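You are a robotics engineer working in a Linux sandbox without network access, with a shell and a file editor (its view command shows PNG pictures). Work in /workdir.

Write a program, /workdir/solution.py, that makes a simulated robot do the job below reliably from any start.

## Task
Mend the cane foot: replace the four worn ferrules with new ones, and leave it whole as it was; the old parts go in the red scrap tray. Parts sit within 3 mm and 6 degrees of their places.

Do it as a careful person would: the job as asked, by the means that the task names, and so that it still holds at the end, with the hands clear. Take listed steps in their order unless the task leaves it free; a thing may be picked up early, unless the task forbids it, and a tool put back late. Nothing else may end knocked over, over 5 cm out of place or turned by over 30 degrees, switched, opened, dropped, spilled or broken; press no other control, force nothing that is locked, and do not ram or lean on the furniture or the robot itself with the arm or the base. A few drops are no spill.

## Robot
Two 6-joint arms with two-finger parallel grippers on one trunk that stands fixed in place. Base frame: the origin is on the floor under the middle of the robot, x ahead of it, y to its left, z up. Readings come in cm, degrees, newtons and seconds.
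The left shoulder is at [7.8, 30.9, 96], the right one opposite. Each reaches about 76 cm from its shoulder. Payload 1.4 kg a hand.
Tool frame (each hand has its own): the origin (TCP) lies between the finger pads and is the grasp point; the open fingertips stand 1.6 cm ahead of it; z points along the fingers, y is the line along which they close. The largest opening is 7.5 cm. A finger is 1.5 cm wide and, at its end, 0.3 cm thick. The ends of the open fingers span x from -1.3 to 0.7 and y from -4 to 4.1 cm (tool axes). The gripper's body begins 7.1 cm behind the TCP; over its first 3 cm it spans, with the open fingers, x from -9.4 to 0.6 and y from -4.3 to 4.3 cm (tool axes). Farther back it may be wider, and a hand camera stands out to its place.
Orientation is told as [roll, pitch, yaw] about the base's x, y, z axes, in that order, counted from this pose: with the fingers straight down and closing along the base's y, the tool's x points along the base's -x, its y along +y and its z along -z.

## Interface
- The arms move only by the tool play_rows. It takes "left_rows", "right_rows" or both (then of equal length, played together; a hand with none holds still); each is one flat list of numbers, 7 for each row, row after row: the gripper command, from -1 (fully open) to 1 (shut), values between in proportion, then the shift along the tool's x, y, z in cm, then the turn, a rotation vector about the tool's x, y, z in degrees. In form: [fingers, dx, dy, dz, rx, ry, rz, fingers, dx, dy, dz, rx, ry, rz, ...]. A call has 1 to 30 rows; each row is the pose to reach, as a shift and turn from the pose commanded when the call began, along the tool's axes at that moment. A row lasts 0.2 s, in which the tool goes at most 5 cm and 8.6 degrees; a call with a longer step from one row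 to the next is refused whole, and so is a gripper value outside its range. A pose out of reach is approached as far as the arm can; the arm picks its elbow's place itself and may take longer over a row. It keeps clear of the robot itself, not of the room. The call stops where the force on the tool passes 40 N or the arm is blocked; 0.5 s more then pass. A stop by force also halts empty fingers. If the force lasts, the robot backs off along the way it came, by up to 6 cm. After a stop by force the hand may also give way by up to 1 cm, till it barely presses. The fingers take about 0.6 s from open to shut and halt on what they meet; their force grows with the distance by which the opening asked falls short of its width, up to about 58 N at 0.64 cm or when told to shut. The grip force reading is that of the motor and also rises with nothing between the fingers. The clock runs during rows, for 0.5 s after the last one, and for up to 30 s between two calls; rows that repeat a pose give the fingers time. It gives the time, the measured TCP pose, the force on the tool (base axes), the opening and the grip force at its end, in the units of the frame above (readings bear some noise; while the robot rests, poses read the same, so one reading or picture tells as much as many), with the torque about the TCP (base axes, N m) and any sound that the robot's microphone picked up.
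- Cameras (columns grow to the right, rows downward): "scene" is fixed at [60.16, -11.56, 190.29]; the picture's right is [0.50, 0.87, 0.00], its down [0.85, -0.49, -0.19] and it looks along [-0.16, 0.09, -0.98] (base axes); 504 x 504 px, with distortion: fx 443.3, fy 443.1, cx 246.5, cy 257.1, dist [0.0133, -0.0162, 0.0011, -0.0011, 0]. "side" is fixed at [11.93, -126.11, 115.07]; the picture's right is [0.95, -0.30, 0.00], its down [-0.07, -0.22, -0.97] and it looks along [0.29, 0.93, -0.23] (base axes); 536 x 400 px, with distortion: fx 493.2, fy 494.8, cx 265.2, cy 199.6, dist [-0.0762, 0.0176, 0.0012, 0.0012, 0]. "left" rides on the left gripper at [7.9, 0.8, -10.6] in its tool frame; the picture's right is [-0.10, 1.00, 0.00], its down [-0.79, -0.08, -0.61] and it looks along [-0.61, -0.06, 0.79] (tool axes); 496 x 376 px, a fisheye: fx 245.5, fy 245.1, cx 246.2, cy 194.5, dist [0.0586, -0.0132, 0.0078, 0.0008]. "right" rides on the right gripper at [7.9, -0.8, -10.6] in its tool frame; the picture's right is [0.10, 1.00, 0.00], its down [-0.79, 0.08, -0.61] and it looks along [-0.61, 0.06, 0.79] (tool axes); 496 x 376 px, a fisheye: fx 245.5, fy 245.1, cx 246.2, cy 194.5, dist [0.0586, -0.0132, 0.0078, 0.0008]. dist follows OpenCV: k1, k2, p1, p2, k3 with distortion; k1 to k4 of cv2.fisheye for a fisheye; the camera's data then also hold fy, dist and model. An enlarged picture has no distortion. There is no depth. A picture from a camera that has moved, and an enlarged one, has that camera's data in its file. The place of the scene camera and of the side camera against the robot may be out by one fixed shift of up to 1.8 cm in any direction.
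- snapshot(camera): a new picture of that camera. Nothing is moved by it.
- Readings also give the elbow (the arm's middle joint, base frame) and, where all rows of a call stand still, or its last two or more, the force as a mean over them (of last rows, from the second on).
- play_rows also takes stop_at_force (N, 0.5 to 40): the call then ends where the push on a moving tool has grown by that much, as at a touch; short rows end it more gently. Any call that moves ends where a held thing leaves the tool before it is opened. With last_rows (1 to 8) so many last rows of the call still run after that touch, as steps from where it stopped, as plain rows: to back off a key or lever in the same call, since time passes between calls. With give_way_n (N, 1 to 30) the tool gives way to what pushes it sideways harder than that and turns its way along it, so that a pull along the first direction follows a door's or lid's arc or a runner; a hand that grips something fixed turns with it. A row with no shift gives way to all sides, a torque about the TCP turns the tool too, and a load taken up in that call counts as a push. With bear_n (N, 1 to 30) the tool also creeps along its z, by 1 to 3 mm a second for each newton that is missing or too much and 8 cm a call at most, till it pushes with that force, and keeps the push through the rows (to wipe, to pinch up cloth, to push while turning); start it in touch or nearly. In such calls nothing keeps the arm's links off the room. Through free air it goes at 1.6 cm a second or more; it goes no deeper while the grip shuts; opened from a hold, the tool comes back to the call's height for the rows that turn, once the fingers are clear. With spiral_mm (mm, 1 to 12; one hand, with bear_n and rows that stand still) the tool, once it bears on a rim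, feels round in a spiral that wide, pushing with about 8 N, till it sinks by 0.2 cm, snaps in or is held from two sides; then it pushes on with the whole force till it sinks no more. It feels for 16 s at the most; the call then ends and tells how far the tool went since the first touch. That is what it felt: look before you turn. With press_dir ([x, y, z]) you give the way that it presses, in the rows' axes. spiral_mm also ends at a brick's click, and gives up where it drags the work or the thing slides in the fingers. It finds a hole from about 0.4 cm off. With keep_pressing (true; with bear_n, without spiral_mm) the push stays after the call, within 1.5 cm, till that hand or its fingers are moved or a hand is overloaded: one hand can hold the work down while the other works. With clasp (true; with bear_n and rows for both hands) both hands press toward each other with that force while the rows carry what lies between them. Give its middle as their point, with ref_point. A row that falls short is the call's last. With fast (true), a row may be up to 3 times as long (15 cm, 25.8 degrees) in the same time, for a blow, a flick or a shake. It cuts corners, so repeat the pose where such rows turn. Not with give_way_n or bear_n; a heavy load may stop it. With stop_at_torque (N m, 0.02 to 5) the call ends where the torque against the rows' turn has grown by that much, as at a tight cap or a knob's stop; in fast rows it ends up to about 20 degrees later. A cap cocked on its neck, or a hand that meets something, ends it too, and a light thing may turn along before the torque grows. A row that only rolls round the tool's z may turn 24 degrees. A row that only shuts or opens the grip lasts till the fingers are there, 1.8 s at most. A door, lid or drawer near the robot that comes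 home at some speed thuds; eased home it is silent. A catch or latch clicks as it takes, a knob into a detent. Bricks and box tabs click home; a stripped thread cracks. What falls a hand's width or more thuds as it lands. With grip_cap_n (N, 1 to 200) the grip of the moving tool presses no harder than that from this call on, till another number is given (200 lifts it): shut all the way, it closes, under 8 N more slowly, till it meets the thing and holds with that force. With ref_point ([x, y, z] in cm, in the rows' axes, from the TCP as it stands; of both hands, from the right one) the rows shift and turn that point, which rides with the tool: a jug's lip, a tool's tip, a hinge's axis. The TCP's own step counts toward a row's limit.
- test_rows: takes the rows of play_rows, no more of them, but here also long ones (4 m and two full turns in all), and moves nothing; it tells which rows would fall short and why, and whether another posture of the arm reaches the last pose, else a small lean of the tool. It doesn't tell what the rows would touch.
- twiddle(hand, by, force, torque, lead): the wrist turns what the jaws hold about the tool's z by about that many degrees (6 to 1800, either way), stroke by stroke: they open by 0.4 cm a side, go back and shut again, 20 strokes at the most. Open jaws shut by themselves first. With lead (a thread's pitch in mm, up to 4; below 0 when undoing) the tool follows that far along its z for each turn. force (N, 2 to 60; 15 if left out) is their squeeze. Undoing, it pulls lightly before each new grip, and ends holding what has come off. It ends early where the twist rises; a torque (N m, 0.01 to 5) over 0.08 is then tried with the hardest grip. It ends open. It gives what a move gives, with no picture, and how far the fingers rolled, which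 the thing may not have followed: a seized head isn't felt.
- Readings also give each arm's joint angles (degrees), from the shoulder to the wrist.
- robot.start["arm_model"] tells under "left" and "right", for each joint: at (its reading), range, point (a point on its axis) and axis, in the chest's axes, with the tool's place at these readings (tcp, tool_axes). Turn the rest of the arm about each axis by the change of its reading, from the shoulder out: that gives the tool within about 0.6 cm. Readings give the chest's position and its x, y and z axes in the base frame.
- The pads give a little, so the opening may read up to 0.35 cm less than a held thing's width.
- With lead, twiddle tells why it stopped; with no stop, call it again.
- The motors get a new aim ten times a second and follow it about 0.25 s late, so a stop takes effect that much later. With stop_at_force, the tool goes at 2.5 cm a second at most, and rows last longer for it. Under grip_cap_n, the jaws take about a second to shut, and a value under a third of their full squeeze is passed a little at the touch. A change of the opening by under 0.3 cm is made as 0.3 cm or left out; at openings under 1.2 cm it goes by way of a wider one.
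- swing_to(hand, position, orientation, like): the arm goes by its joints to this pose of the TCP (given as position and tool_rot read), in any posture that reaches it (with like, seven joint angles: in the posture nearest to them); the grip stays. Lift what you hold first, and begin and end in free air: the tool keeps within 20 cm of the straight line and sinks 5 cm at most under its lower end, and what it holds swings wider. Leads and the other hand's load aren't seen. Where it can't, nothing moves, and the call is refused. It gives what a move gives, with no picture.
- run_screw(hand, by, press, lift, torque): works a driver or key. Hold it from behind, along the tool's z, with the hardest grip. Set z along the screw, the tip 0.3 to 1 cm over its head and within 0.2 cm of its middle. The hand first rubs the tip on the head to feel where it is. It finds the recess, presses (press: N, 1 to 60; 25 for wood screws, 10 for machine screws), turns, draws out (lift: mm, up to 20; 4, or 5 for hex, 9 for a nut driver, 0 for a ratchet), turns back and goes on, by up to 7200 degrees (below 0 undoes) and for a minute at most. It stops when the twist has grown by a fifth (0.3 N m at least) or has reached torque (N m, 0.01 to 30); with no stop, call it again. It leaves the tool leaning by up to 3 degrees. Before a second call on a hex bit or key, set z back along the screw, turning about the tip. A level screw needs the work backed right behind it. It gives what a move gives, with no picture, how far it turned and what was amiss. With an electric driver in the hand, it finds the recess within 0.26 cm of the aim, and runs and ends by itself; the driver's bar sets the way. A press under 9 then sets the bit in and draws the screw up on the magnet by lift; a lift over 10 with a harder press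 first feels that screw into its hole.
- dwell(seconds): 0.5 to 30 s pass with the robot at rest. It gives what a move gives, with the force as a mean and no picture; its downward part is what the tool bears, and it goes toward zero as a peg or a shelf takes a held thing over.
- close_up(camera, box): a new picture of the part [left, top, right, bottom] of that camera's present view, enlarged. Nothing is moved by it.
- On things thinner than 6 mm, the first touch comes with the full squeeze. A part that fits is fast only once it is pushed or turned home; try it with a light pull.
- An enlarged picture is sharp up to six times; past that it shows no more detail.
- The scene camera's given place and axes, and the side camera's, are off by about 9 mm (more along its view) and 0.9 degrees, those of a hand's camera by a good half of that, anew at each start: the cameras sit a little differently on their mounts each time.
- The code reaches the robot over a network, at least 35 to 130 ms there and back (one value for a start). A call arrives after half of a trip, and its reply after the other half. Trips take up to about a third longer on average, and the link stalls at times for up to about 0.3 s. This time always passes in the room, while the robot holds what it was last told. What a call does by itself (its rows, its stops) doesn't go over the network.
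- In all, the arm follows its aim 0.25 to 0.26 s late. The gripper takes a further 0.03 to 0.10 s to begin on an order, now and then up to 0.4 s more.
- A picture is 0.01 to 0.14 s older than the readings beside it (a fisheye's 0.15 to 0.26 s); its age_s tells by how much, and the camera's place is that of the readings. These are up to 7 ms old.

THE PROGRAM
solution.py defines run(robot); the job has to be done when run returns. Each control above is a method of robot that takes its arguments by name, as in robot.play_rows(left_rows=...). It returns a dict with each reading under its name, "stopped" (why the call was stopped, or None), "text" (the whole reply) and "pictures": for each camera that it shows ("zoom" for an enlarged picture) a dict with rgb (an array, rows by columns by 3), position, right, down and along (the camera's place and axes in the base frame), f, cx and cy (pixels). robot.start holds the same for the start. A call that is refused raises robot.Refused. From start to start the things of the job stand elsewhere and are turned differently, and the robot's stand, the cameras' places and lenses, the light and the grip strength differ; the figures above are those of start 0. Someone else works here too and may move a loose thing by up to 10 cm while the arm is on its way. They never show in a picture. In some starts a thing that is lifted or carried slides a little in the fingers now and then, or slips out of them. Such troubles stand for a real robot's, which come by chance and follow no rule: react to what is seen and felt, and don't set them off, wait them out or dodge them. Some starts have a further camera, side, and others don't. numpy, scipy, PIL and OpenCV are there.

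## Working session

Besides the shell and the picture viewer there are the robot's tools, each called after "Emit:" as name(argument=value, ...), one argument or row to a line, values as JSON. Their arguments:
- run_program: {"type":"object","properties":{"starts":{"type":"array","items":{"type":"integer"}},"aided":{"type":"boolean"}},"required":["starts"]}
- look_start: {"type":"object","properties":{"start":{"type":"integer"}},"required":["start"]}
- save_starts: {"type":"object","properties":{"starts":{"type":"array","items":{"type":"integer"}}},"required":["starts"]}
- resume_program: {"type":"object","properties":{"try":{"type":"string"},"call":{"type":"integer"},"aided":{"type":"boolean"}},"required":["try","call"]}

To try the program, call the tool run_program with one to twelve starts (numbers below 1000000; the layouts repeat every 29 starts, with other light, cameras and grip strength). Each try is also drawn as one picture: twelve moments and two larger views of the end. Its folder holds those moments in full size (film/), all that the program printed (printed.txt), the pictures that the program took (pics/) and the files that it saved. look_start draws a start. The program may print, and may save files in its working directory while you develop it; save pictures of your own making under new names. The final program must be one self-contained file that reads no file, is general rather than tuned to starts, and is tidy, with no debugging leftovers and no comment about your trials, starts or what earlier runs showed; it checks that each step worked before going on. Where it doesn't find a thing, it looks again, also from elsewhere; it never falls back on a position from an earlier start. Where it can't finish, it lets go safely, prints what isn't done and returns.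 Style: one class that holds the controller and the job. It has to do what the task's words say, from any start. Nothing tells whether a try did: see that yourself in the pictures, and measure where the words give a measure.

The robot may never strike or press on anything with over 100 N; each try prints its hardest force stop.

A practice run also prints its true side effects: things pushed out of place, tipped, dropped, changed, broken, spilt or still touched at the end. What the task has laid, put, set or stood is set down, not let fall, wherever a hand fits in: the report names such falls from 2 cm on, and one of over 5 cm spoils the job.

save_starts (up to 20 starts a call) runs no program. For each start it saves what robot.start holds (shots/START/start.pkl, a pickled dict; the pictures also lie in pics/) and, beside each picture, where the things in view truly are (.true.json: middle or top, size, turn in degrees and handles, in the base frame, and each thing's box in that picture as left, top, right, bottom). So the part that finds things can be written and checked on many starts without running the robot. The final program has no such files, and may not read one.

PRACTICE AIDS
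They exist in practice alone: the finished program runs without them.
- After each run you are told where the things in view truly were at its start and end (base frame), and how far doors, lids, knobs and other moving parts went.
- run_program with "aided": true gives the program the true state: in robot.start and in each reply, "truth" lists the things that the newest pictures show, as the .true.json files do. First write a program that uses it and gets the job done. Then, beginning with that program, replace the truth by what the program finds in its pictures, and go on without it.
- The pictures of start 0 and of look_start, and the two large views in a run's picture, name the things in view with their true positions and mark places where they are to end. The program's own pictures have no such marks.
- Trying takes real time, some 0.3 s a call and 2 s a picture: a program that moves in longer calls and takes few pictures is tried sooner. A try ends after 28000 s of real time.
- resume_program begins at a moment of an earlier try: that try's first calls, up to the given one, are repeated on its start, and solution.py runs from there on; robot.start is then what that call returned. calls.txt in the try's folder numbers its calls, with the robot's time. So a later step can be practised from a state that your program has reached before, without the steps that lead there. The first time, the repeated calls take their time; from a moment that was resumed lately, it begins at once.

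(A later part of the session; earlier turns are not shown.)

```bash
cd /workdir && wc -l src/*.py dev/*.py && cat src/e_job.py
```

```text
   292 src/a_geom.py
    92 src/b_arm.py
   178 src/c_scene.py
   145 src/d_plan.py
   793 src/e_job.py
    15 dev/a1.py
    27 dev/a2.py
    11 dev/a3.py
    26 dev/a4.py
    17 dev/a5.py
    11 dev/a6.py
    63 dev/a7.py
    21 dev/b1.py
     7 dev/b2.py
    20 dev/b3.py
    67 dev/base0.py
     5 dev/build.py
    23 dev/c1.py
    10 dev/c2.py
    15 dev/c3.py
    18 dev/cam0.py
    76 dev/dbg.py
    21 dev/e1.py
    12 dev/e2.py
    25 dev/e3.py
    17 dev/k1.py
    14 dev/k2.py
    46 dev/kin.py
    29 dev/lg.py
   149 dev/mock.py
    12 dev/mont.py
     9 dev/pn.py
    14 dev/sum.py
    19 dev/vis.py
  2299 total
from d_plan import *


# ---------------------------------------------------------------- what the hand cameras see

# A finger's outline (x, distance out from the pad, z): along the curved edge, over the tip, up the back.
FINGER_EDGE = np.array([(-4.43, 0, -3.8), (-3.04, 0, -1.7), (-1.64, 0, 0.4), (-0.51, 0, 1.6), (0.55, 0, 1.49),
                        (0.55, 0.27, 1.48), (0.7, 0.43, -0.5), (0.7, 0.92, -2.2), (0.7, 1.64, -3.8)])
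FINGER_ROOT = np.array([(0.7, 3.7, -7), (0.7, 0, -7), (-9, 0, -5.7)])
FERRULE_OUTLINE = solid_outline(FERRULE)
ROD_OUTLINE = joined_outline(solid_outline(ROD, 90, floor=-3.0), solid_outline(([(0.72, 0.0)],), 50))
LYING = rad(82)                             # between the vertical and the axis of a ferrule that lies flat


def fit_loose(view, pos, spread, shade):
    """A ferrule at rest near pos. An outline hardly tells a tilt, so lying flat or standing is preferred to leaning."""
    flat = frame_along(ferrule_axis(rad(np.arange(0, 360, 20)), LYING))
    leaning = frame_along(ferrule_axis(*grid(rad(np.arange(0, 360, 30)), rad([60, 105]))))
    kinds = ((flat, [2, 2, 8], 0.05), (frame_along(np.array([UP, -UP])), [2, 2, 0.01], 0.05), (leaning, [6, 6, 8], 0))
    fits = [(fit_outline(view, FERRULE_OUTLINE, pos, rots, spread, rad(lean), shade), bonus) for rots, lean, bonus in kinds]
    return max(fits, key=lambda pair: pair[0].rank + pair[1])[0]


def calibrate_lens(picture, pos, rot, opening):
    """The hand camera's pose in the tool frame: as given, and as the fingers in its picture show it to be."""
    lens = view_of(picture)
    lens.pos, lens.rot = (lens.pos - pos) @ rot, rot.T @ lens.rot
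    given = lens.pos, lens.rot
    finger = FINGER_EDGE + [0, opening / 2, 0]
    fit = fit_outline(lens, line_outline([finger, finger[::-1] * [1, -1, 1]]), np.zeros(3), [np.eye(3)],
                      0.4, rad(0.5), "black")
    if fit.score > 0.35:
        lens.pos, lens.rot = (lens.pos - fit.pos) @ fit.rot, fit.rot.T @ lens.rot
    return given, lens


def cover_hull(view, corners):
    """Marks a convex thing as hiding what lies behind it."""
    edges = np.linspace(corners[:, None], corners[None], 6).reshape(-1, 3)
    cv2.fillConvexPoly(view.hidden, cv2.convexHull(np.clip(project(view, edges), -9999, 9999).astype(np.int32)), 1.0)


def arm_shadow(view, arm, joints):
    """The pixels of a fixed camera that an arm would cover."""
    centres, radii = arm_balls(arm, joints, arm.opening, arm.hold)
    sizes = view.f[0] * (radii + 1) / np.maximum((centres - view.pos) @ view.rot[:, 2], 5)
    covered = np.zeros_like(view.hidden)
    for (u, v), size in zip(np.clip(project(view, centres), -9999, 9999), sizes):
        cv2.circle(covered, (int(u), int(v)), int(size), 1.0, -1)
    return covered


def nearby(pos, things, reach):
    """How many of the things lie within reach of a place, as seen from above."""
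    return sum(np.linalg.norm((thing.pos - pos)[:2]) < reach for thing in things)


def mouth_offset(ferrule, rod):
    """How far a ferrule's mouth is above a leg's top, and how far beside it."""
    offset = ferrule.pos - 2 * ferrule.axis - rod.pos
    gap = offset @ rod.axis
    return gap, np.linalg.norm(offset - gap * rod.axis)


class CaneMender:
    """Leads both arms and does the job with them. A step that goes wrong raises RuntimeError and is taken anew."""

    def __init__(self, robot):
        self.robot = robot
        self.reading = robot.start
        self.chest = np.array(robot.start["chest position"], float)
        self.arms = [self.wake(hand) for hand in HANDS]
        self.views = {name: view_of(picture) for name, picture in robot.start["pictures"].items()}
        self.scene_shift = np.zeros(3)      # how far the scene camera is from its given place
        self.table = self.chest[2] - 22     # a usual working height, until the cane foot is measured
        self.tabletop, self.paper = table_regions(self.views["scene"], self.table)
        self.fitter = self.cane = self.tray = self.board = None
        self.legs, self.loose = [], []      # loose: the ferrules on the table or in the tray
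        self.missed = []                    # where a hand has looked for a ferrule in vain
        self.scrapped = 0
        self.survey_due = self.recovery_due = False

    def wake(self, hand):
        arm = arm_geometry(self.robot.start, hand)
        pos, rot = read_pose(self.robot.start, hand)
        arm.name, arm.opening, arm.hold, arm.parked = hand, FULL_OPENING, None, False
        arm.aim = arm.joints = inverse(arm, pos, rot)[0]
        arm.sag, arm.way, arm.friction = np.zeros(6), np.zeros(6), FRICTION.copy()
        arm.mount, arm.lens = calibrate_lens(self.robot.start["pictures"][hand], pos, rot, self.width(arm))
        return arm

    # ------------------------------------------------------------ moving

    def pose(self, arm):
        return read_pose(self.reading, arm.name)

    def width(self, arm):
        return self.reading[arm.name + "_gripper_width"]

    def send(self, arm, aims, **options):
        """Plays one row for each commanded posture. Tells whether all of them ran."""
        fingers = float(np.clip(1 - 2 * arm.opening / FULL_OPENING, -1, 1))
        for first in range(0, len(aims), 30):
            here, frame = forward(arm, arm.aim)
            pos, rot = forward(arm, aims[first:first + 30])
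            rows = np.c_[np.full(len(pos), fingers), (pos - here) @ frame, np.degrees(turn_vector(frame.T @ rot))]
            self.reading = self.robot.play_rows(**{arm.name + "_rows": rows.ravel().tolist()}, **options)
            arm.joints, arm.aim = inverse(arm, *self.pose(arm))[0], aims[first:first + 30][-1]
            if self.reading["stopped"]:
                arm.aim, arm.way = arm.joints + arm.sag, np.zeros(6)
                return False
        return True

    def follow(self, arm, stretches, pace=1.0, touch=False):
        """Leads the arm through stretches of postures, commanding ahead of them by what the joints will trail.

        Where no touch is expected, the trailing is learnt from where the arm comes to rest, and a stop is an error."""
        before, aims = arm.joints, [arm.aim]
        for stretch in stretches:
            path = [aims[-1]]
            for joints in stretch:
                if joints is not before:
                    arm.way = np.clip(arm.way + (joints - before) / rad(0.1), -1, 1)
                path.append(joints + arm.sag + arm.friction * arm.way)
                before = joints
            aims += list(paced(arm, np.array(path), pace))
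        arm.parked = False
        through = self.send(arm, np.array(aims[1:] + aims[-1:]))
        if not touch:
            if not through:
                raise RuntimeError(f"the {arm.name} arm was stopped: {self.reading['stopped']}")
            miss = np.clip(before - arm.joints, -rad(1.5), rad(1.5))
            arm.sag = np.clip(arm.sag + 0.45 * miss, -rad(4), rad(4))
            arm.friction = np.clip(arm.friction + 0.15 * miss * arm.way, 0.3 * FRICTION, 3 * FRICTION)
        return through

    def move(self, arm, pos, rot=None, **how):
        """Takes the tool straight to a pose nearby."""
        here, frame = self.pose(arm)
        parts = np.linspace(0, 1, 7)[1:, None]
        rots = turn(parts * turn_vector((frame if rot is None else rot) @ frame.T)) @ frame
        return self.follow(arm, [inverse(arm, here + parts * (pos - here), rots)[0]], **how)

    def lift(self, arm, height=HOVER):
        pos, _ = self.pose(arm)
        self.move(arm, pos + height * UP, pace=0.6)

    def grip(self, arm, opening, force=200):
        arm.opening = opening
        self.send(arm, np.array([arm.aim] * 2), grip_cap_n=force)

    def bear(self, arm, joints, force):
        """From a posture at which the tool is held fast, pulls straight up with that force (below zero: pushes)."""
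        return self.follow(arm, [[joints + strain(arm, joints, force * UP)]], pace=0.3, touch=True)

    def travel(self, arm, goal, without=()):
        """Takes the arm to a posture, round whatever is in the way."""
        other = self.arms[arm is self.arms[0]]
        room = self.room(without)
        centres, radii = arm_balls(other, other.joints, other.opening)
        room.blocks += [block(centre, [0, 0, 0], rounding=radius + 3) for centre, radius in zip(centres[-24::2], radii[-24::2])]
        stretches = route(room, arm, goal)
        if stretches is None:
            raise RuntimeError(f"no free way for the {arm.name} arm")
        self.follow(arm, [stretch[1:] for stretch in stretches])

    def hover(self, arm, pos, rot, height=HOVER, without=()):
        """Brings the tool over a pose, with the other arm out of the way."""
        for other in self.arms:
            if other is not arm and not other.parked:
                self.park(other)
        self.travel(arm, inverse(arm, pos + height * UP, rot)[0], without)

    def park(self, arm, wanted=None):
        """Draws an arm in, where it hides the least of the wanted places from the scene camera."""
        view = self.views["scene"]
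        pixels = project(view, np.dstack([PLAN_XY, np.full(PLAN_XY.shape[:2], self.table)])[::6, ::6])
        wanted = self.work_area() if wanted is None else wanted
        outward = np.sign(arm.base[1] - self.chest[1])
        postures = [np.r_[outward * rad(bearing), TUCKED] for bearing in (30, 45, 15, 0, -20, -40)]
        costs = [np.sum(sample(arm_shadow(view, arm, joints), pixels) * wanted[::6, ::6]) + 3 * k
                 for k, joints in enumerate(postures)]
        goal = postures[int(np.argmin(costs))]
        if np.abs(goal - arm.joints).max() > rad(5):
            self.travel(arm, goal)
        arm.parked = True

    # ------------------------------------------------------------ looking

    def look(self, camera, point=None, radius=None):
        """A view in the base frame; with a point, an enlarged one of the ball around it."""
        arm = next((arm for arm in self.arms if arm.name == camera), None)
        if point is None:
            view = view_of(self.robot.snapshot(camera=camera)["pictures"][camera])
        else:
            wide = self.views[camera] if arm is None else arm.lens
            if arm is not None:
                pos, rot = self.pose(arm)
                point = (point - pos) @ rot
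            size = np.array(wide.rgb.shape[1::-1])
            half = np.clip(wide.f[0] * radius / np.linalg.norm(point - wide.pos), size[0] / 12, size.min() / 2 - 1)
            middle = np.clip(project(wide, point), half, size - half)
            box = [int(edge) for edge in np.r_[middle - half, middle + half]]
            view = view_of(self.robot.close_up(camera=camera, box=box)["pictures"]["zoom"])
        view.camera = camera
        if arm is None:
            view.pos = view.pos + self.scene_shift
            for each in self.arms:
                view.hidden = np.maximum(view.hidden, arm_shadow(view, each, each.joints))
            if point is None:
                self.views[camera] = view
            return view
        rot = view.rot @ arm.mount[1].T
        pos = view.pos - rot @ arm.mount[0]
        view.pos, view.rot, view.tool = pos + rot @ arm.lens.pos, rot @ arm.lens.rot, (pos, rot)
        finger = np.vstack([FINGER_EDGE, FINGER_ROOT]) + [0, self.width(arm) / 2, 0]
        for corners in (finger, finger * [1, -1, 1], np.c_[tuple(grid([-9.4, 0.7], [-6, 6], [-7, -10]))]):
            cover_hull(view, pos + corners @ rot.T)
        return view

    def work_area(self):
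        near = np.min([np.linalg.norm(PLAN_XY - arm.base[:2], axis=2) for arm in self.arms], axis=0) < 72
        return (near & (self.paper < 0)) * np.where(self.tabletop > 0, 1.0, 0.3 * (self.tabletop > -25))

    def scene_views(self):
        """Pictures of the scene camera, the arms each time uncovering what they hid before."""
        wanted = self.work_area()
        for _ in range(3):
            for arm in self.arms:
                self.park(arm, wanted)
            view = self.look("scene")
            yield view
            wanted = wanted * np.where(plan_of(view, self.table, view.hidden) > 0.5, 5, 0.2)

    def hand_views(self):
        """Pictures of the hand cameras from above the table."""
        for arm in self.arms:
            for bearing in rad([-40, 0, 40]):
                pos, rot = arm.base + 36 * heading(bearing) + (self.table + 26) * UP, tool_rotation(bearing, 0.1)
                if plan_value(self.tabletop, pos[None])[0] > -15:
                    self.hover(arm, pos, rot, 0)
                    yield self.look(arm.name)

    def find_cane(self):
        for view in self.scene_views():
            tops, _ = guess_cane(view, self.table + FOOT_HEIGHT)
            zoom = self.look("scene", tops.mean(axis=0), 14)
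            fits = [fit_outline(zoom, FERRULE_OUTLINE, top - 2 * UP, [np.eye(3)], [0.4, 0.4, 0.3], 0.005, "grey", tries=2)
                    for top in tops]
            good = np.array([fit.score for fit in fits]) > 0.4
            if good.sum() >= 3:
                break
        else:
            raise RuntimeError("the cane foot is not to be seen")
        seen = on_level(zoom, project(zoom, [fit.pos + 1.5 * UP for fit in fits]), tops[0, 2] - 0.5)[good] @ [1, 1j, 0]
        stretch, middle = np.polyfit(LEG_PLACES[good] @ [1, 1j, 0], seen, 1)
        middle = zoom.pos + ([middle.real, middle.imag, tops[0, 2] - 0.5] - zoom.pos) / abs(stretch)
        self.table = middle[2] + 0.5 - FOOT_HEIGHT
        self.cane = Record(pos=np.r_[middle[:2], self.table], rot=turn(np.angle(stretch) * UP))
        self.fitter = min(self.arms, key=lambda arm: np.linalg.norm(arm.base - self.cane.pos))
        self.legs = [Record(pos=self.cane.pos + self.cane.rot @ place + (FOOT_HEIGHT - 2) * UP, state="worn", seat=None)
                     for place in LEG_PLACES]
        self.legs.sort(key=lambda leg: np.linalg.norm(leg.pos - self.fitter.base))
        self.tabletop, self.paper = table_regions(view, self.table)

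    def register(self):
        """Finds how far the scene camera is off, by looking at a ferrule from close by."""
        leg = self.legs[0]
        pos, rot, _ = self.leg_grasp(leg)
        expected = leg.pos
        for height, spread in ((9.0, 1.8), (HOVER, 0.8)):
            self.hover(self.fitter, pos + expected - leg.pos, rot, height, [leg])
            seen = self.sight_on_leg(expected, spread, "grey")
< truncated lines 310-543 >
...er.pos)
                room.blocks.append(bar(in_line - 3 * UP, in_line + 6 * UP, 1.0, soft=True))
        costs, pos, rot = best_poses(room, self.fitter, holds, leg.pos[None], UP[None], rises=(0, 3, 5.5))
        tilts = np.arcsin(-rot[:, 0, 2, 0])
        usable = np.array([abs(hold.axis[1]) < 0.3 and abs((hold.pos - PINCH) @ hold.axis + HEAD) < 1.1 for hold in holds])
        return np.where(usable & (tilts > rad(38)), costs[:, 0], np.inf), pos[:, 0], rot[:, 0]

    def way_stations(self, leg, ferrule):
        """Free places to lay a ferrule down, each with an axis and the cost of getting it from there onto the leg."""
        room = self.room([ferrule])
        spots = np.dstack([PLAN_XY, np.full(PLAN_XY.shape[:2], self.table + 1.4)])[::10, ::10].reshape(-1, 3)
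        space = np.min([distance_to(obstacle, spots) for obstacle in room.blocks]
                       + [plan_value(self.tabletop, spots), -plan_value(self.paper, spots)], axis=0)
        reach = np.linalg.norm((spots - self.fitter.base)[:, :2], axis=1)
        spot_costs = (0.15 * np.maximum(8 - space, 0) ** 2 + 0.03 * np.linalg.norm(spots - leg.pos, axis=1)
                      + 0.03 * np.min([np.linalg.norm(spots - origin, axis=1) for origin in self.origins(ferrule)], axis=0))
        spot_costs[(space < 4) | (reach > 54)] = np.inf
        chosen = [k for k in np.argsort(spot_costs)[:45] if np.isfinite(spot_costs[k])]
        fit_costs = self.fitting_poses(leg, HOLDS)[0]
        ready = np.flatnonzero(np.isfinite(fit_costs))
        if not chosen or not len(ready):
            raise RuntimeError("no room to lay a ferrule down")
        spot, way = grid(chosen, rad(np.arange(0, 360, 20)))
        axes = ferrule_axis(way, LYING)
        onward = best_poses(room, self.fitter, [HOLDS[k] for k in ready], spots[spot], axes, rises=(0, HOVER))[0]
        onward = np.min(onward + fit_costs[ready, None], axis=0) + spot_costs[spot]
        good = [k for k in np.argsort(onward)[:60] if np.isfinite(onward[k])]
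        # Failing those, any way down at a roomy place makes the next pick easy.
        easy = spot_costs + 0.05 * np.maximum(np.abs(reach - 38) - 6, 0) ** 2
        any_spot, any_way, tilt = grid(np.argsort(easy)[:4], rad(np.arange(0, 360, 30)), rad([82, 100, 115]))
        axes = np.vstack([axes[good], ferrule_axis(any_way, tilt)])
        places = np.c_[spots[np.r_[spot[good], any_spot], :2], self.table + resting_height(axes)]
        return places, axes, np.r_[onward[good], 8 + easy[any_spot] + 4 * (tilt - LYING)]

    def origins(self, ferrule):
        return [ferrule.pos] if ferrule else [self.pose(arm)[0] for arm in self.arms if arm.hold]

    def plan_pick(self, ferrule, leg):
        """The arm, hold and tool rotation for a loose ferrule that make the rest of its way the easiest."""
        room, options, stations = self.room([ferrule]), [], None
        for arm in sorted(self.arms, key=lambda arm: arm is not self.fitter):
            costs, _, rot = best_poses(room, arm, HOLDS, ferrule.pos[None], ferrule.axis[None])
            costs = costs[:, 0] + [hold.cost for hold in HOLDS]
            possible = np.flatnonzero(costs < costs.min() + 6)
            if not len(possible):
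                continue
            holds = [HOLDS[k] for k in possible]
            if ferrule.worn:
                onward = np.full(len(holds), 0.0 if arm is self.fitter else 9.0)
            else:
                stations = stations or self.way_stations(leg, ferrule)
                onward = best_poses(room, arm, holds, *stations[:2], rises=(0, HOVER))[0]
                onward = 2 + np.min(onward + stations[2], axis=1)
                if arm is self.fitter:
                    onward = np.minimum(onward, self.fitting_poses(leg, holds)[0])
            options += [(costs[k] + rest, arm, HOLDS[k], rot[k, 0]) for k, rest in zip(possible, onward)]
        if not any(np.isfinite(option[0]) for option in options):
            raise RuntimeError("no way to pick up a ferrule")
        return min(options, key=lambda option: option[0])[1:]

    def fetch(self, ferrule, leg):
        self.missed.append(Record(pos=ferrule.pos))
        for _ in range(3):
            arm, hold, rot = self.plan_pick(ferrule, leg)
            arm.opening = FULL_OPENING
            self.hover(arm, ferrule.pos - rot @ hold.pos, rot, without=[ferrule])
            view = self.look(arm.name, ferrule.pos, 5.5)
            seen = fit_loose(view, ferrule.pos, [1.0, 1.0, 0.7], "grey" if ferrule.worn else "black")
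            if seen.score < 0.6:
                raise RuntimeError("a ferrule is no longer where it lay")
            if np.linalg.norm(seen.pos - ferrule.pos) < 2.5 and angle_between(seen.axis, ferrule.axis) < rad(14):
                self.take_hold(arm, hold, seen, turn_between(ferrule.axis, seen.axis) @ rot, LIGHT_GRIP)
                arm.hold = Record(**vars(hold), worn=ferrule.worn)
                self.loose = [other for other in self.loose if other is not ferrule]
                self.missed.pop()
                self.lift(arm)
                return self.check_hold(arm)
            ferrule.axis, ferrule.pos = seen.axis, seen.pos
            ferrule.pos[2] = np.clip(seen.pos[2] - resting_height(seen.axis) - self.table, 0, BOARD_HEIGHT)
            ferrule.pos[2] += self.table + resting_height(seen.axis)
        raise RuntimeError("a ferrule doesn't look the same twice")

    def lay_down(self, arm, leg):
        places, axes, onward = self.way_stations(leg, None)
        costs, pos, rot = best_poses(self.room(), arm, [arm.hold], places, axes)
        best = int(np.argmin(costs[0] + onward))
        if not np.isfinite(costs[0, best]):
            raise RuntimeError("no way to lay a ferrule down")
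        self.hover(arm, pos[0, best], rot[0, best], 3)
        self.set_down(arm, pos[0, best], rot[0, best])
        self.survey_due = abs(axes[best, 2] - np.cos(LYING)) > 0.1

    # ------------------------------------------------------------ putting the new ferrules on

    def sight_held(self, leg_top, spread):
        """A view of the ferrule in the fitter's hand and of the leg's top, and that ferrule's pose. Updates the hold."""
        arm, hold = self.fitter, self.fitter.hold
        self.check_hold(arm)
        pos, rot = self.pose(arm)
        ends = np.array([pos + rot @ hold.pos + 1.5 * UP, leg_top - 2.2 * UP])
        view = self.look(arm.name, ends.mean(axis=0), np.linalg.norm(ends[0] - ends[1]) / 2 + spread)
        pos, rot = view.tool
        for pivot in rad([0, -20, 20, -40, 40]):
            swing = turn([0, pivot, 0])
            fit = fit_outline(view, FERRULE_OUTLINE, pos + rot @ (PINCH + swing @ (hold.pos - PINCH)),
                              [frame_along(rot @ swing @ hold.axis)], [0.35, 0.1, 0.35], rad([1, 5, 1]), "black", frame=rot)
            held = fit if pivot == 0 or fit.score > held.score + 0.03 else held
            if held.score > 0.72:
                break
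        if held.score < 0.45:
            raise RuntimeError("the ferrule in the hand is not to be seen")
        hold.pos, hold.axis = (held.pos - pos) @ rot, held.axis @ rot
        cover_hull(view, held.pos + np.vstack([r * heading(np.arange(12) * np.pi / 6) + s * UP
                                               for r, s in ((1.3, -2.05), (1.7, 2))]) @ held.rot.T)
        return view, held

    def put_on(self, leg, pos, rot):
        """Lines the ferrule's mouth up with the leg by sight, slides it on and lets go."""
        arm = self.fitter
        arm.hold.tried = True
        rod, axes = Record(pos=leg.seat + (SOCKET_DEPTH - 2) * UP), []
        self.hover(arm, pos + leg.seat - leg.pos, rot, SOCKET_DEPTH + 3.3, [leg])
        for attempt in range(12):
            spread = 0.25 if attempt else 0.8
            view, held = self.sight_held(rod.pos, spread)
            rod = fit_outline(view, ROD_OUTLINE, rod.pos, [np.eye(3)], spread, rad([2.5, 2.5, 0.01]), "other")
            if rod.score < 0.5:
                raise RuntimeError("the bare leg is not to be seen")
            axes.append(rod.axis)
            rod.axis = unit(np.median(axes + [UP], axis=0))
            gap, aside = mouth_offset(held, rod)
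            if 0 < gap < 1.0 and aside < 0.1 + 0.01 * attempt and angle_between(held.axis, rod.axis) < rad(5):
                if self.slide_on(rod, gap):
                    break
                gap = -1.0
            if gap < 0.1:
                self.move(arm, self.pose(arm)[0] + (1.0 - gap) * UP, touch=True)
            rot = turn_between(rot @ arm.hold.axis, rod.axis) @ rot
            if rot[2, 2] > -np.cos(rad(78)):
                raise RuntimeError("a ferrule has swung round in the fingers")
            self.sink_to(arm, rod.pos + 2.5 * rod.axis - rot @ arm.hold.pos, rot)
        else:
            raise RuntimeError("a ferrule doesn't go onto its leg")
        self.grip(arm, 5.0)
        arm.hold, leg.state = None, "loose"
        self.lift(arm, 4)

    def slide_on(self, rod, gap):
        """Lowers the ferrule over the leg in two stages, looking after each. Tells whether it went on."""
        arm = self.fitter
        for depth in (0.9, 2.2):
            self.move(arm, self.pose(arm)[0] - (gap + depth) * UP, pace=0.2, touch=True)
            gap, aside = mouth_offset(self.sight_held(rod.pos, 0.25)[1], rod)
            if gap > -0.45 * depth or aside > 0.7:
                return False
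        return True

    def sink_to(self, arm, pos, rot):
        """Comes to a pose from above, every joint always from the same side, so that it then sinks straight on."""
        goal, above = inverse(arm, np.array([pos, pos + UP]), np.array([rot, rot]))[0]
        side = np.where(np.abs(above - goal) > rad(0.1), np.sign(above - goal), 1)
        back = goal + side * np.maximum(np.abs(above - goal), rad(0.6))
        self.follow(arm, [[back], [goal]], pace=0.3)

    def press_home(self, leg):
        """Takes the ferrule anew from above, pushes it till it snaps home, and tries it with a light pull."""
        arm = self.fitter
        pos, rot, hold = self.leg_grasp(leg)
        arm.opening = FULL_OPENING
        self.hover(arm, pos, rot, without=[leg])
        seen = self.sight_on_leg(leg.seat + 0.3 * UP, [0.4, 0.4, 0.6], "black")
        if seen.score < 0.45:
            raise RuntimeError("a new ferrule hasn't stayed on its leg")
        self.take_hold(arm, hold, seen, turn_between(UP, seen.axis) @ rot, FIRM_GRIP)
        self.bear(arm, arm.joints, -8)
        joints = arm.joints
        for force in (20, 26, 31, 36, 41):
            if not self.bear(arm, joints, -force) or "heard: snap" in self.reading["text"]:
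                break
        self.bear(arm, joints, 0)
        height = self.pose(arm)[0][2]
        self.bear(arm, joints, 6)
        fast = self.pose(arm)[0][2] - height < 0.45
        self.bear(arm, joints, -3)
        self.grip(arm, 5.0)
        self.lift(arm)
        if not fast:
            raise RuntimeError("a new ferrule doesn't hold on its leg")
        leg.state = "done"

    # ------------------------------------------------------------ the job

    def step(self):
        """Does the next thing that is due. Tells whether there was one."""
        def leg_that_is(state):
            return next((leg for leg in self.legs if leg.state == state), None)

        def effort(ferrule):
            return np.linalg.norm(ferrule.pos - self.cane.pos) + 50 * nearby(ferrule.pos, self.missed, 2.2)

        holder = next((arm for arm in self.arms if arm.hold), None)
        strays = [ferrule for ferrule in self.loose if ferrule.worn and not self.in_tray(ferrule)]
        spares = [ferrule for ferrule in self.loose if not ferrule.worn]
        leg = leg_that_is("bare")
        if self.recovery_due:
            self.recover()
        elif not any(leg.seat is not None for leg in self.legs):
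            self.find_cane()
            self.register()
        elif self.survey_due:
            self.survey()
        elif holder and holder.hold.worn:
            self.scrap(holder)
            self.survey_due = not leg_that_is("worn")
        elif holder:
            self.deliver(holder, leg)
        elif leg_that_is("worn"):
            self.pull_off(leg_that_is("worn"))
        elif strays:
            self.fetch(min(strays, key=effort), None)
        elif leg_that_is("loose"):
            self.press_home(leg_that_is("loose"))
            self.survey_due = not (leg and spares)
        elif leg and spares:
            self.fetch(min(spares, key=effort), leg)
        else:
            return False
        return True

    def deliver(self, arm, leg):
        """Puts the new ferrule in the hand on the leg, or else lays it down where it can be taken better."""
        leg = leg or self.legs[0]
        cost, pos, rot = (part[0] for part in self.fitting_poses(leg, [arm.hold]))
        if arm is self.fitter and leg.state == "bare" and np.isfinite(cost) and not hasattr(arm.hold, "tried"):
            self.put_on(leg, pos, rot)
        else:
            self.lay_down(arm, leg)

    def recover(self):
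        """After a step has gone wrong: frees the hands that hold nothing loose, and has the table looked over."""
        self.recovery_due, self.survey_due = False, bool(self.board)
        for arm in self.arms:
            if arm.hold:
                self.send(arm, np.array([arm.aim] * 8))
                arm.hold = arm.hold if self.width(arm) > 1.5 else None
            if not arm.hold and arm.opening < 3:
                self.grip(arm, 5.0)
            pos, _ = self.pose(arm)
            if pos[2] < self.table + FOOT_HEIGHT + 4 and not arm.parked:
                self.move(arm, pos + 4 * UP, touch=True)

    def withdraw(self):
        """Sets down whatever is still held and draws both arms in."""
        for arm in self.arms:
            if arm.hold:
                self.lay_down(arm, self.legs[0])
        for arm in self.arms:
            self.park(arm)

    def attempt(self, action):
        """What the action returns, or None if it goes wrong."""
        try:
            return action()
        except (RuntimeError, self.robot.Refused) as mishap:
            print("Trouble:", mishap)
            self.recovery_due = True
            return None

    def run(self):
        mishaps = 0
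        for _ in range(120):
            busy = self.attempt(self.step)
            mishaps += busy is None
            if busy is False or mishaps > 14:
                break
        if self.recovery_due:
            self.attempt(self.recover)
        self.attempt(self.withdraw)
        fitted = sum(leg.state == "done" for leg in self.legs)
        if fitted < 4 or self.scrapped < 4:
            print(f"Not done: {4 - fitted} new ferrules are not fitted, {max(4 - self.scrapped, 0)} worn ones not scrapped.")
        else:
            print("Done: four new ferrules are fitted, and the worn ones are in the scrap tray.")


def run(robot):
    CaneMender(robot).run()
```

```bash
cd /workdir && cat src/b_arm.py && cat dev/dbg.py
```

```text
from a_geom import *


# ---------------------------------------------------------------- the arms
# Joint vectors: bearing, upper arm's rise, elbow, wrist pitch, wrist yaw, wrist roll.

FINGERS_AHEAD = np.array([[0.0, 0, 1], [0, 1, 0], [-1, 0, 0]])
TUCKED = rad([108, -95, -85, 0, 0])                 # all joints but the bearing, with the hand drawn in
FRICTION = rad([0.35, 0.8, 0.85, 1.1, 0.6, 0.6])    # how far a moving joint trails its command, to begin with

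STIFFNESS = np.array([80.0, 80, 80, 10, 10, 10])    # N m per radian


def read_pose(reading, hand):
    rot = Rotation.from_euler("xyz", reading[hand + "_tool_rot"], degrees=True).as_matrix() @ FINGERS_DOWN
    return np.array(reading[hand + "_position"], float), rot


def arm_geometry(start, hand):
    """Link lengths and joint limits, from the robot's own model."""
    model = start["arm_model"][hand]
    real = np.linalg.norm(model["axis"], axis=1) > 0.5
    axes = unit(np.array(model["axis"])[real])
    points = np.array(model["point"])[real] + start["chest position"]
    tcp = np.array(model["tcp"]) + start["chest position"]
    rot = Rotation.from_matrix(np.array(model["tool_axes"]).T).as_matrix()
    ahead = unit((points[3] - points[0]) * [1, 1, 0])
    wrist = points[4] + axes[4] * (axes[4] @ (points[5] - points[4]))
    places = [(p - points[0]) @ ahead + 1j * p[2] for p in (*points[1:4], wrist)]
    arm = Record(base=points[0] * [1, 1, 0], shoulder=places[0], links=np.abs(np.diff(places)),
                 wrist=(wrist - tcp) @ rot, limits=np.tile([[-9.0], [9.0]], 6))
    joints = inverse(arm, tcp, rot)[0]
    signs = np.sign(np.sum(axes * turn_vector(forward(arm, joints + 0.01 * np.eye(6))[1] @ rot.T), axis=1))
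    travel = rad(np.array(model["range"])[real] - np.array(model["at"])[real, None])
    arm.limits = np.sort(joints + signs * travel.T, axis=0)
    return arm


def skeleton(arm, joints):
    """The shoulder, elbow, pitch joint and wrist centre."""
    steps = arm.links * np.exp(1j * np.cumsum(joints[..., 1:4], axis=-1))
    places = arm.shoulder + np.concatenate([0 * steps[..., :1], np.cumsum(steps, axis=-1)], axis=-1)
    return arm.base + places.real[..., None] * heading(joints[..., :1]) + places.imag[..., None] * UP


def forward(arm, joints):
    angles = np.stack([-joints[..., 1:4].sum(axis=-1), joints[..., 4], joints[..., 5]], axis=-1)
    wrist = Rotation.from_euler("YZX", angles.reshape(-1, 3)).as_matrix().reshape(angles.shape + (3,))
    rot = turn(joints[..., :1] * UP) @ wrist @ FINGERS_AHEAD
    return skeleton(arm, joints)[..., 3, :] - rot @ arm.wrist, rot


def inverse(arm, pos, rot):
    """The joints for tool poses, and how far they are from the nearest limit (below zero: out of reach)."""
    wrist = pos + rot @ arm.wrist - arm.base
    bearing = np.arctan2(wrist[..., 1], wrist[..., 0])
    m = turn(-bearing[..., None] * UP) @ rot @ FINGERS_AHEAD.T
    pitch = np.arctan2(m[..., 2, 0], m[..., 0, 0])
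    yaw, roll = np.arcsin(np.clip(m[..., 1, 0], -1, 1)), np.arctan2(-m[..., 1, 2], m[..., 1, 1])
    upper, fore, neck = arm.links
    span = np.hypot(wrist[..., 0], wrist[..., 1]) + 1j * wrist[..., 2] - neck * np.exp(1j * pitch) - arm.shoulder
    elbow = -np.arccos(np.clip((np.abs(span) ** 2 - upper ** 2 - fore ** 2) / (2 * upper * fore), -1, 0.995))
    rise = np.angle(span / (upper + fore * np.exp(1j * elbow)))
    joints = np.stack([bearing, rise, elbow, pitch - rise - elbow, yaw, roll], axis=-1)
    margin = np.minimum(joints - arm.limits[0], arm.limits[1] - joints).min(axis=-1)
    return joints, np.minimum(margin, rad(4) * (upper + fore - 0.5 - np.abs(span)))


def strain(arm, joints, force):
    """How far past a posture the joints must be commanded for the tool to exert a force, and no twist."""
    levers = (forward(arm, joints + 1e-4 * np.eye(6))[0] - forward(arm, joints)[0]) / 1e-4 / 100
    return levers @ force / STIFFNESS


def row_counts(arm, path):
    """How many rows each step of a path of postures takes at full speed."""
    pos, rot = forward(arm, path)
    cosine = (np.sum(rot[..., 1:, :, :] * rot[..., :-1, :, :], axis=(-1, -2)) - 1) / 2
    return np.maximum(np.linalg.norm(np.diff(pos, axis=-2), axis=-1) / 4.2, np.arccos(np.clip(cosine, -1, 1)) / rad(7.4))


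def paced(arm, path, pace):
    """One posture for each row along a path, setting off and arriving gently."""
    if len(path) == 2:
        path = np.linspace(*path, 8)
    run = np.r_[0, np.cumsum(row_counts(arm, path))] / pace
    for count in range(1, 999):
        rows = np.arange(count)
        strides = np.minimum(1, np.minimum((rows + 1) / 1.5, (count - rows) / 2.5))
        if strides.sum() >= run[-1]:
            break
    return np.stack([np.interp(np.cumsum(strides) / strides.sum() * run[-1], run, joint) for joint in path.T], axis=1)
# ---- development logging (not part of the final program)
import time as _time, pickle as _pickle, traceback as _tb
np.set_printoptions(suppress=True, linewidth=200, precision=2)
_LOG = []
_fit = fit_outline
_JOB = []
def _t():
    return _JOB[0].reading.get("t", 0) if _JOB else 0
def fit_outline(view, outline, pos, rots, spread, lean, shade, **k):
    r = _fit(view, outline, pos, rots, spread, lean, shade, **k)
    kind = "ferrule" if outline is FERRULE_OUTLINE else "rod" if outline is ROD_OUTLINE else "fingers"
    if kind == "ferrule" and len(rots) > 1: return r
    _LOG.append(("fit", getattr(view, "number", -1), kind, dict(pos=pos, rots=np.array(rots), spread=spread, lean=lean, shade=shade, **k), vars(r).copy()))
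    print(f"      fit#{getattr(view, 'number', -1)} {kind} {r.score:.2f} at {r.pos} d {r.pos - pos} axis {r.axis}")
    return r
_fl = fit_loose
def fit_loose(view, pos, spread, shade):
    r = _fl(view, pos, spread, shade)
    _LOG.append(("fit", view.number, "ferrule", dict(pos=pos, spread=spread, shade=shade), vars(r).copy()))
    print(f"      loose#{view.number} {r.score:.2f} at {r.pos} d {r.pos - pos} axis {r.axis}"); return r
_lw, _ft, _wn = leg_wears, fit_tray, looks_worn
def leg_wears(view, top):
    r = _lw(view, top); _LOG.append(("leg", view.number, top, r)); print("      leg", r); return r
def fit_tray(view, table, middle, *a):
    r = _ft(view, table, middle, *a); _LOG.append(("tray", getattr(view, "number", -1), (table, middle, *a), vars(r).copy()))
    print(f"      tray#{getattr(view, 'number', -1)} {r.pos} d {(r.pos - middle)[:2]} yaw {np.degrees(r.yaw):.0f} share {r.share:.2f}"); return r
class Logged(CaneMender):
    def __init__(self, robot):
        self.calls = 0
        super().__init__(robot)
        _JOB[:] = [self]
    def look(self, camera, point=None, radius=None):
        v = super().look(camera, point, radius)
        self.calls += 1
        v.number = self.calls
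        d = {k: x for k, x in vars(v).items() if k not in ("slopes", "rgb", "hidden")}
        d["hidden"] = cv2.imencode(".png", v.hidden.astype(np.uint8))[1]
        _LOG.append(("view", self.calls, d, {a.name: a.joints for a in self.arms}, self.reading.get("truth")))
        return v
    def send(self, arm, aims, *more, **how):
        if _t() > 620: raise TimeoutError("development cap")
        ok = super().send(arm, aims, *more, **how)
        self.calls += -(-len(aims) // 30)
        r = self.reading
        _LOG.append(("play", self.calls, arm.name, aims, arm.joints, {k: x for k, x in r.items() if k not in ("pictures", "text")}))
        heard = [l for l in r.get("text", "").split("\n") if "sound" in l or "heard" in l or "click" in l or "thud" in l]
        if not ok or heard: print("      STOP" if not ok else "      HEARD", self.calls, r["stopped"], heard)
        return ok
    def follow(self, arm, stretches, pace=1.0, touch=False):
        ok = super().follow(arm, stretches, pace, touch)
        p, R = forward(arm, np.array(stretches[-1][-1])); q, S = self.pose(arm)
        print(f"    {self.calls} t{_t():.0f} {arm.name[0]} at {q} t {np.degrees(np.arcsin(-S[2, 0])):.0f} az {np.degrees(np.arctan2(-S[0, 1], S[1, 1])):.0f} miss {q - p} F {self.reading[arm.name + '_force']} w {self.width(arm)}" + (" touch" if touch else ""))
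        return ok
def _wrap(name):
    def method(self, *a, **k):
        t0 = _time.process_time()
        print(f"{name} #{self.calls} t{_t():.0f}", *[x.pos for x in a if hasattr(x, "pos")])
        r = getattr(CaneMender, name)(self, *a, **k)
        if name == "survey": print("   loose", [(f.pos.round(1).tolist(), "worn" if f.worn else "new") for f in self.loose], "tray", self.tray and self.tray.pos, "board", self.board.pos)
        if name == "register": print("   shift", self.scene_shift, "cane", self.cane.pos, "tray", self.tray)
        if name == "plan_pick": print("   ->", r[0].name, "hold", r[1].pos, r[1].axis, f"cpu {_time.process_time() - t0:.1f}")
        return r
    setattr(Logged, name, method)
for _n in "find_cane register survey pull_off scrap fetch plan_pick lay_down put_on press_home recover".split(): _wrap(_n)
def _log_tail():
    print(("." * 99 + "\n") * 0, end="")
def run(robot):
    t0 = _time.time()
    try:
        Logged(robot).run()
    except Exception:
        print(_tb.format_exc())
    finally:
        if type(robot).__name__ != "Mock": _pickle.dump(_LOG, open("log.pkl", "wb"))
        _log_tail()
        print(f"END calls {_JOB[0].calls} t {_t():.0f} cpu {_time.process_time():.0f} wall {_time.time() - t0:.0f}")
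```

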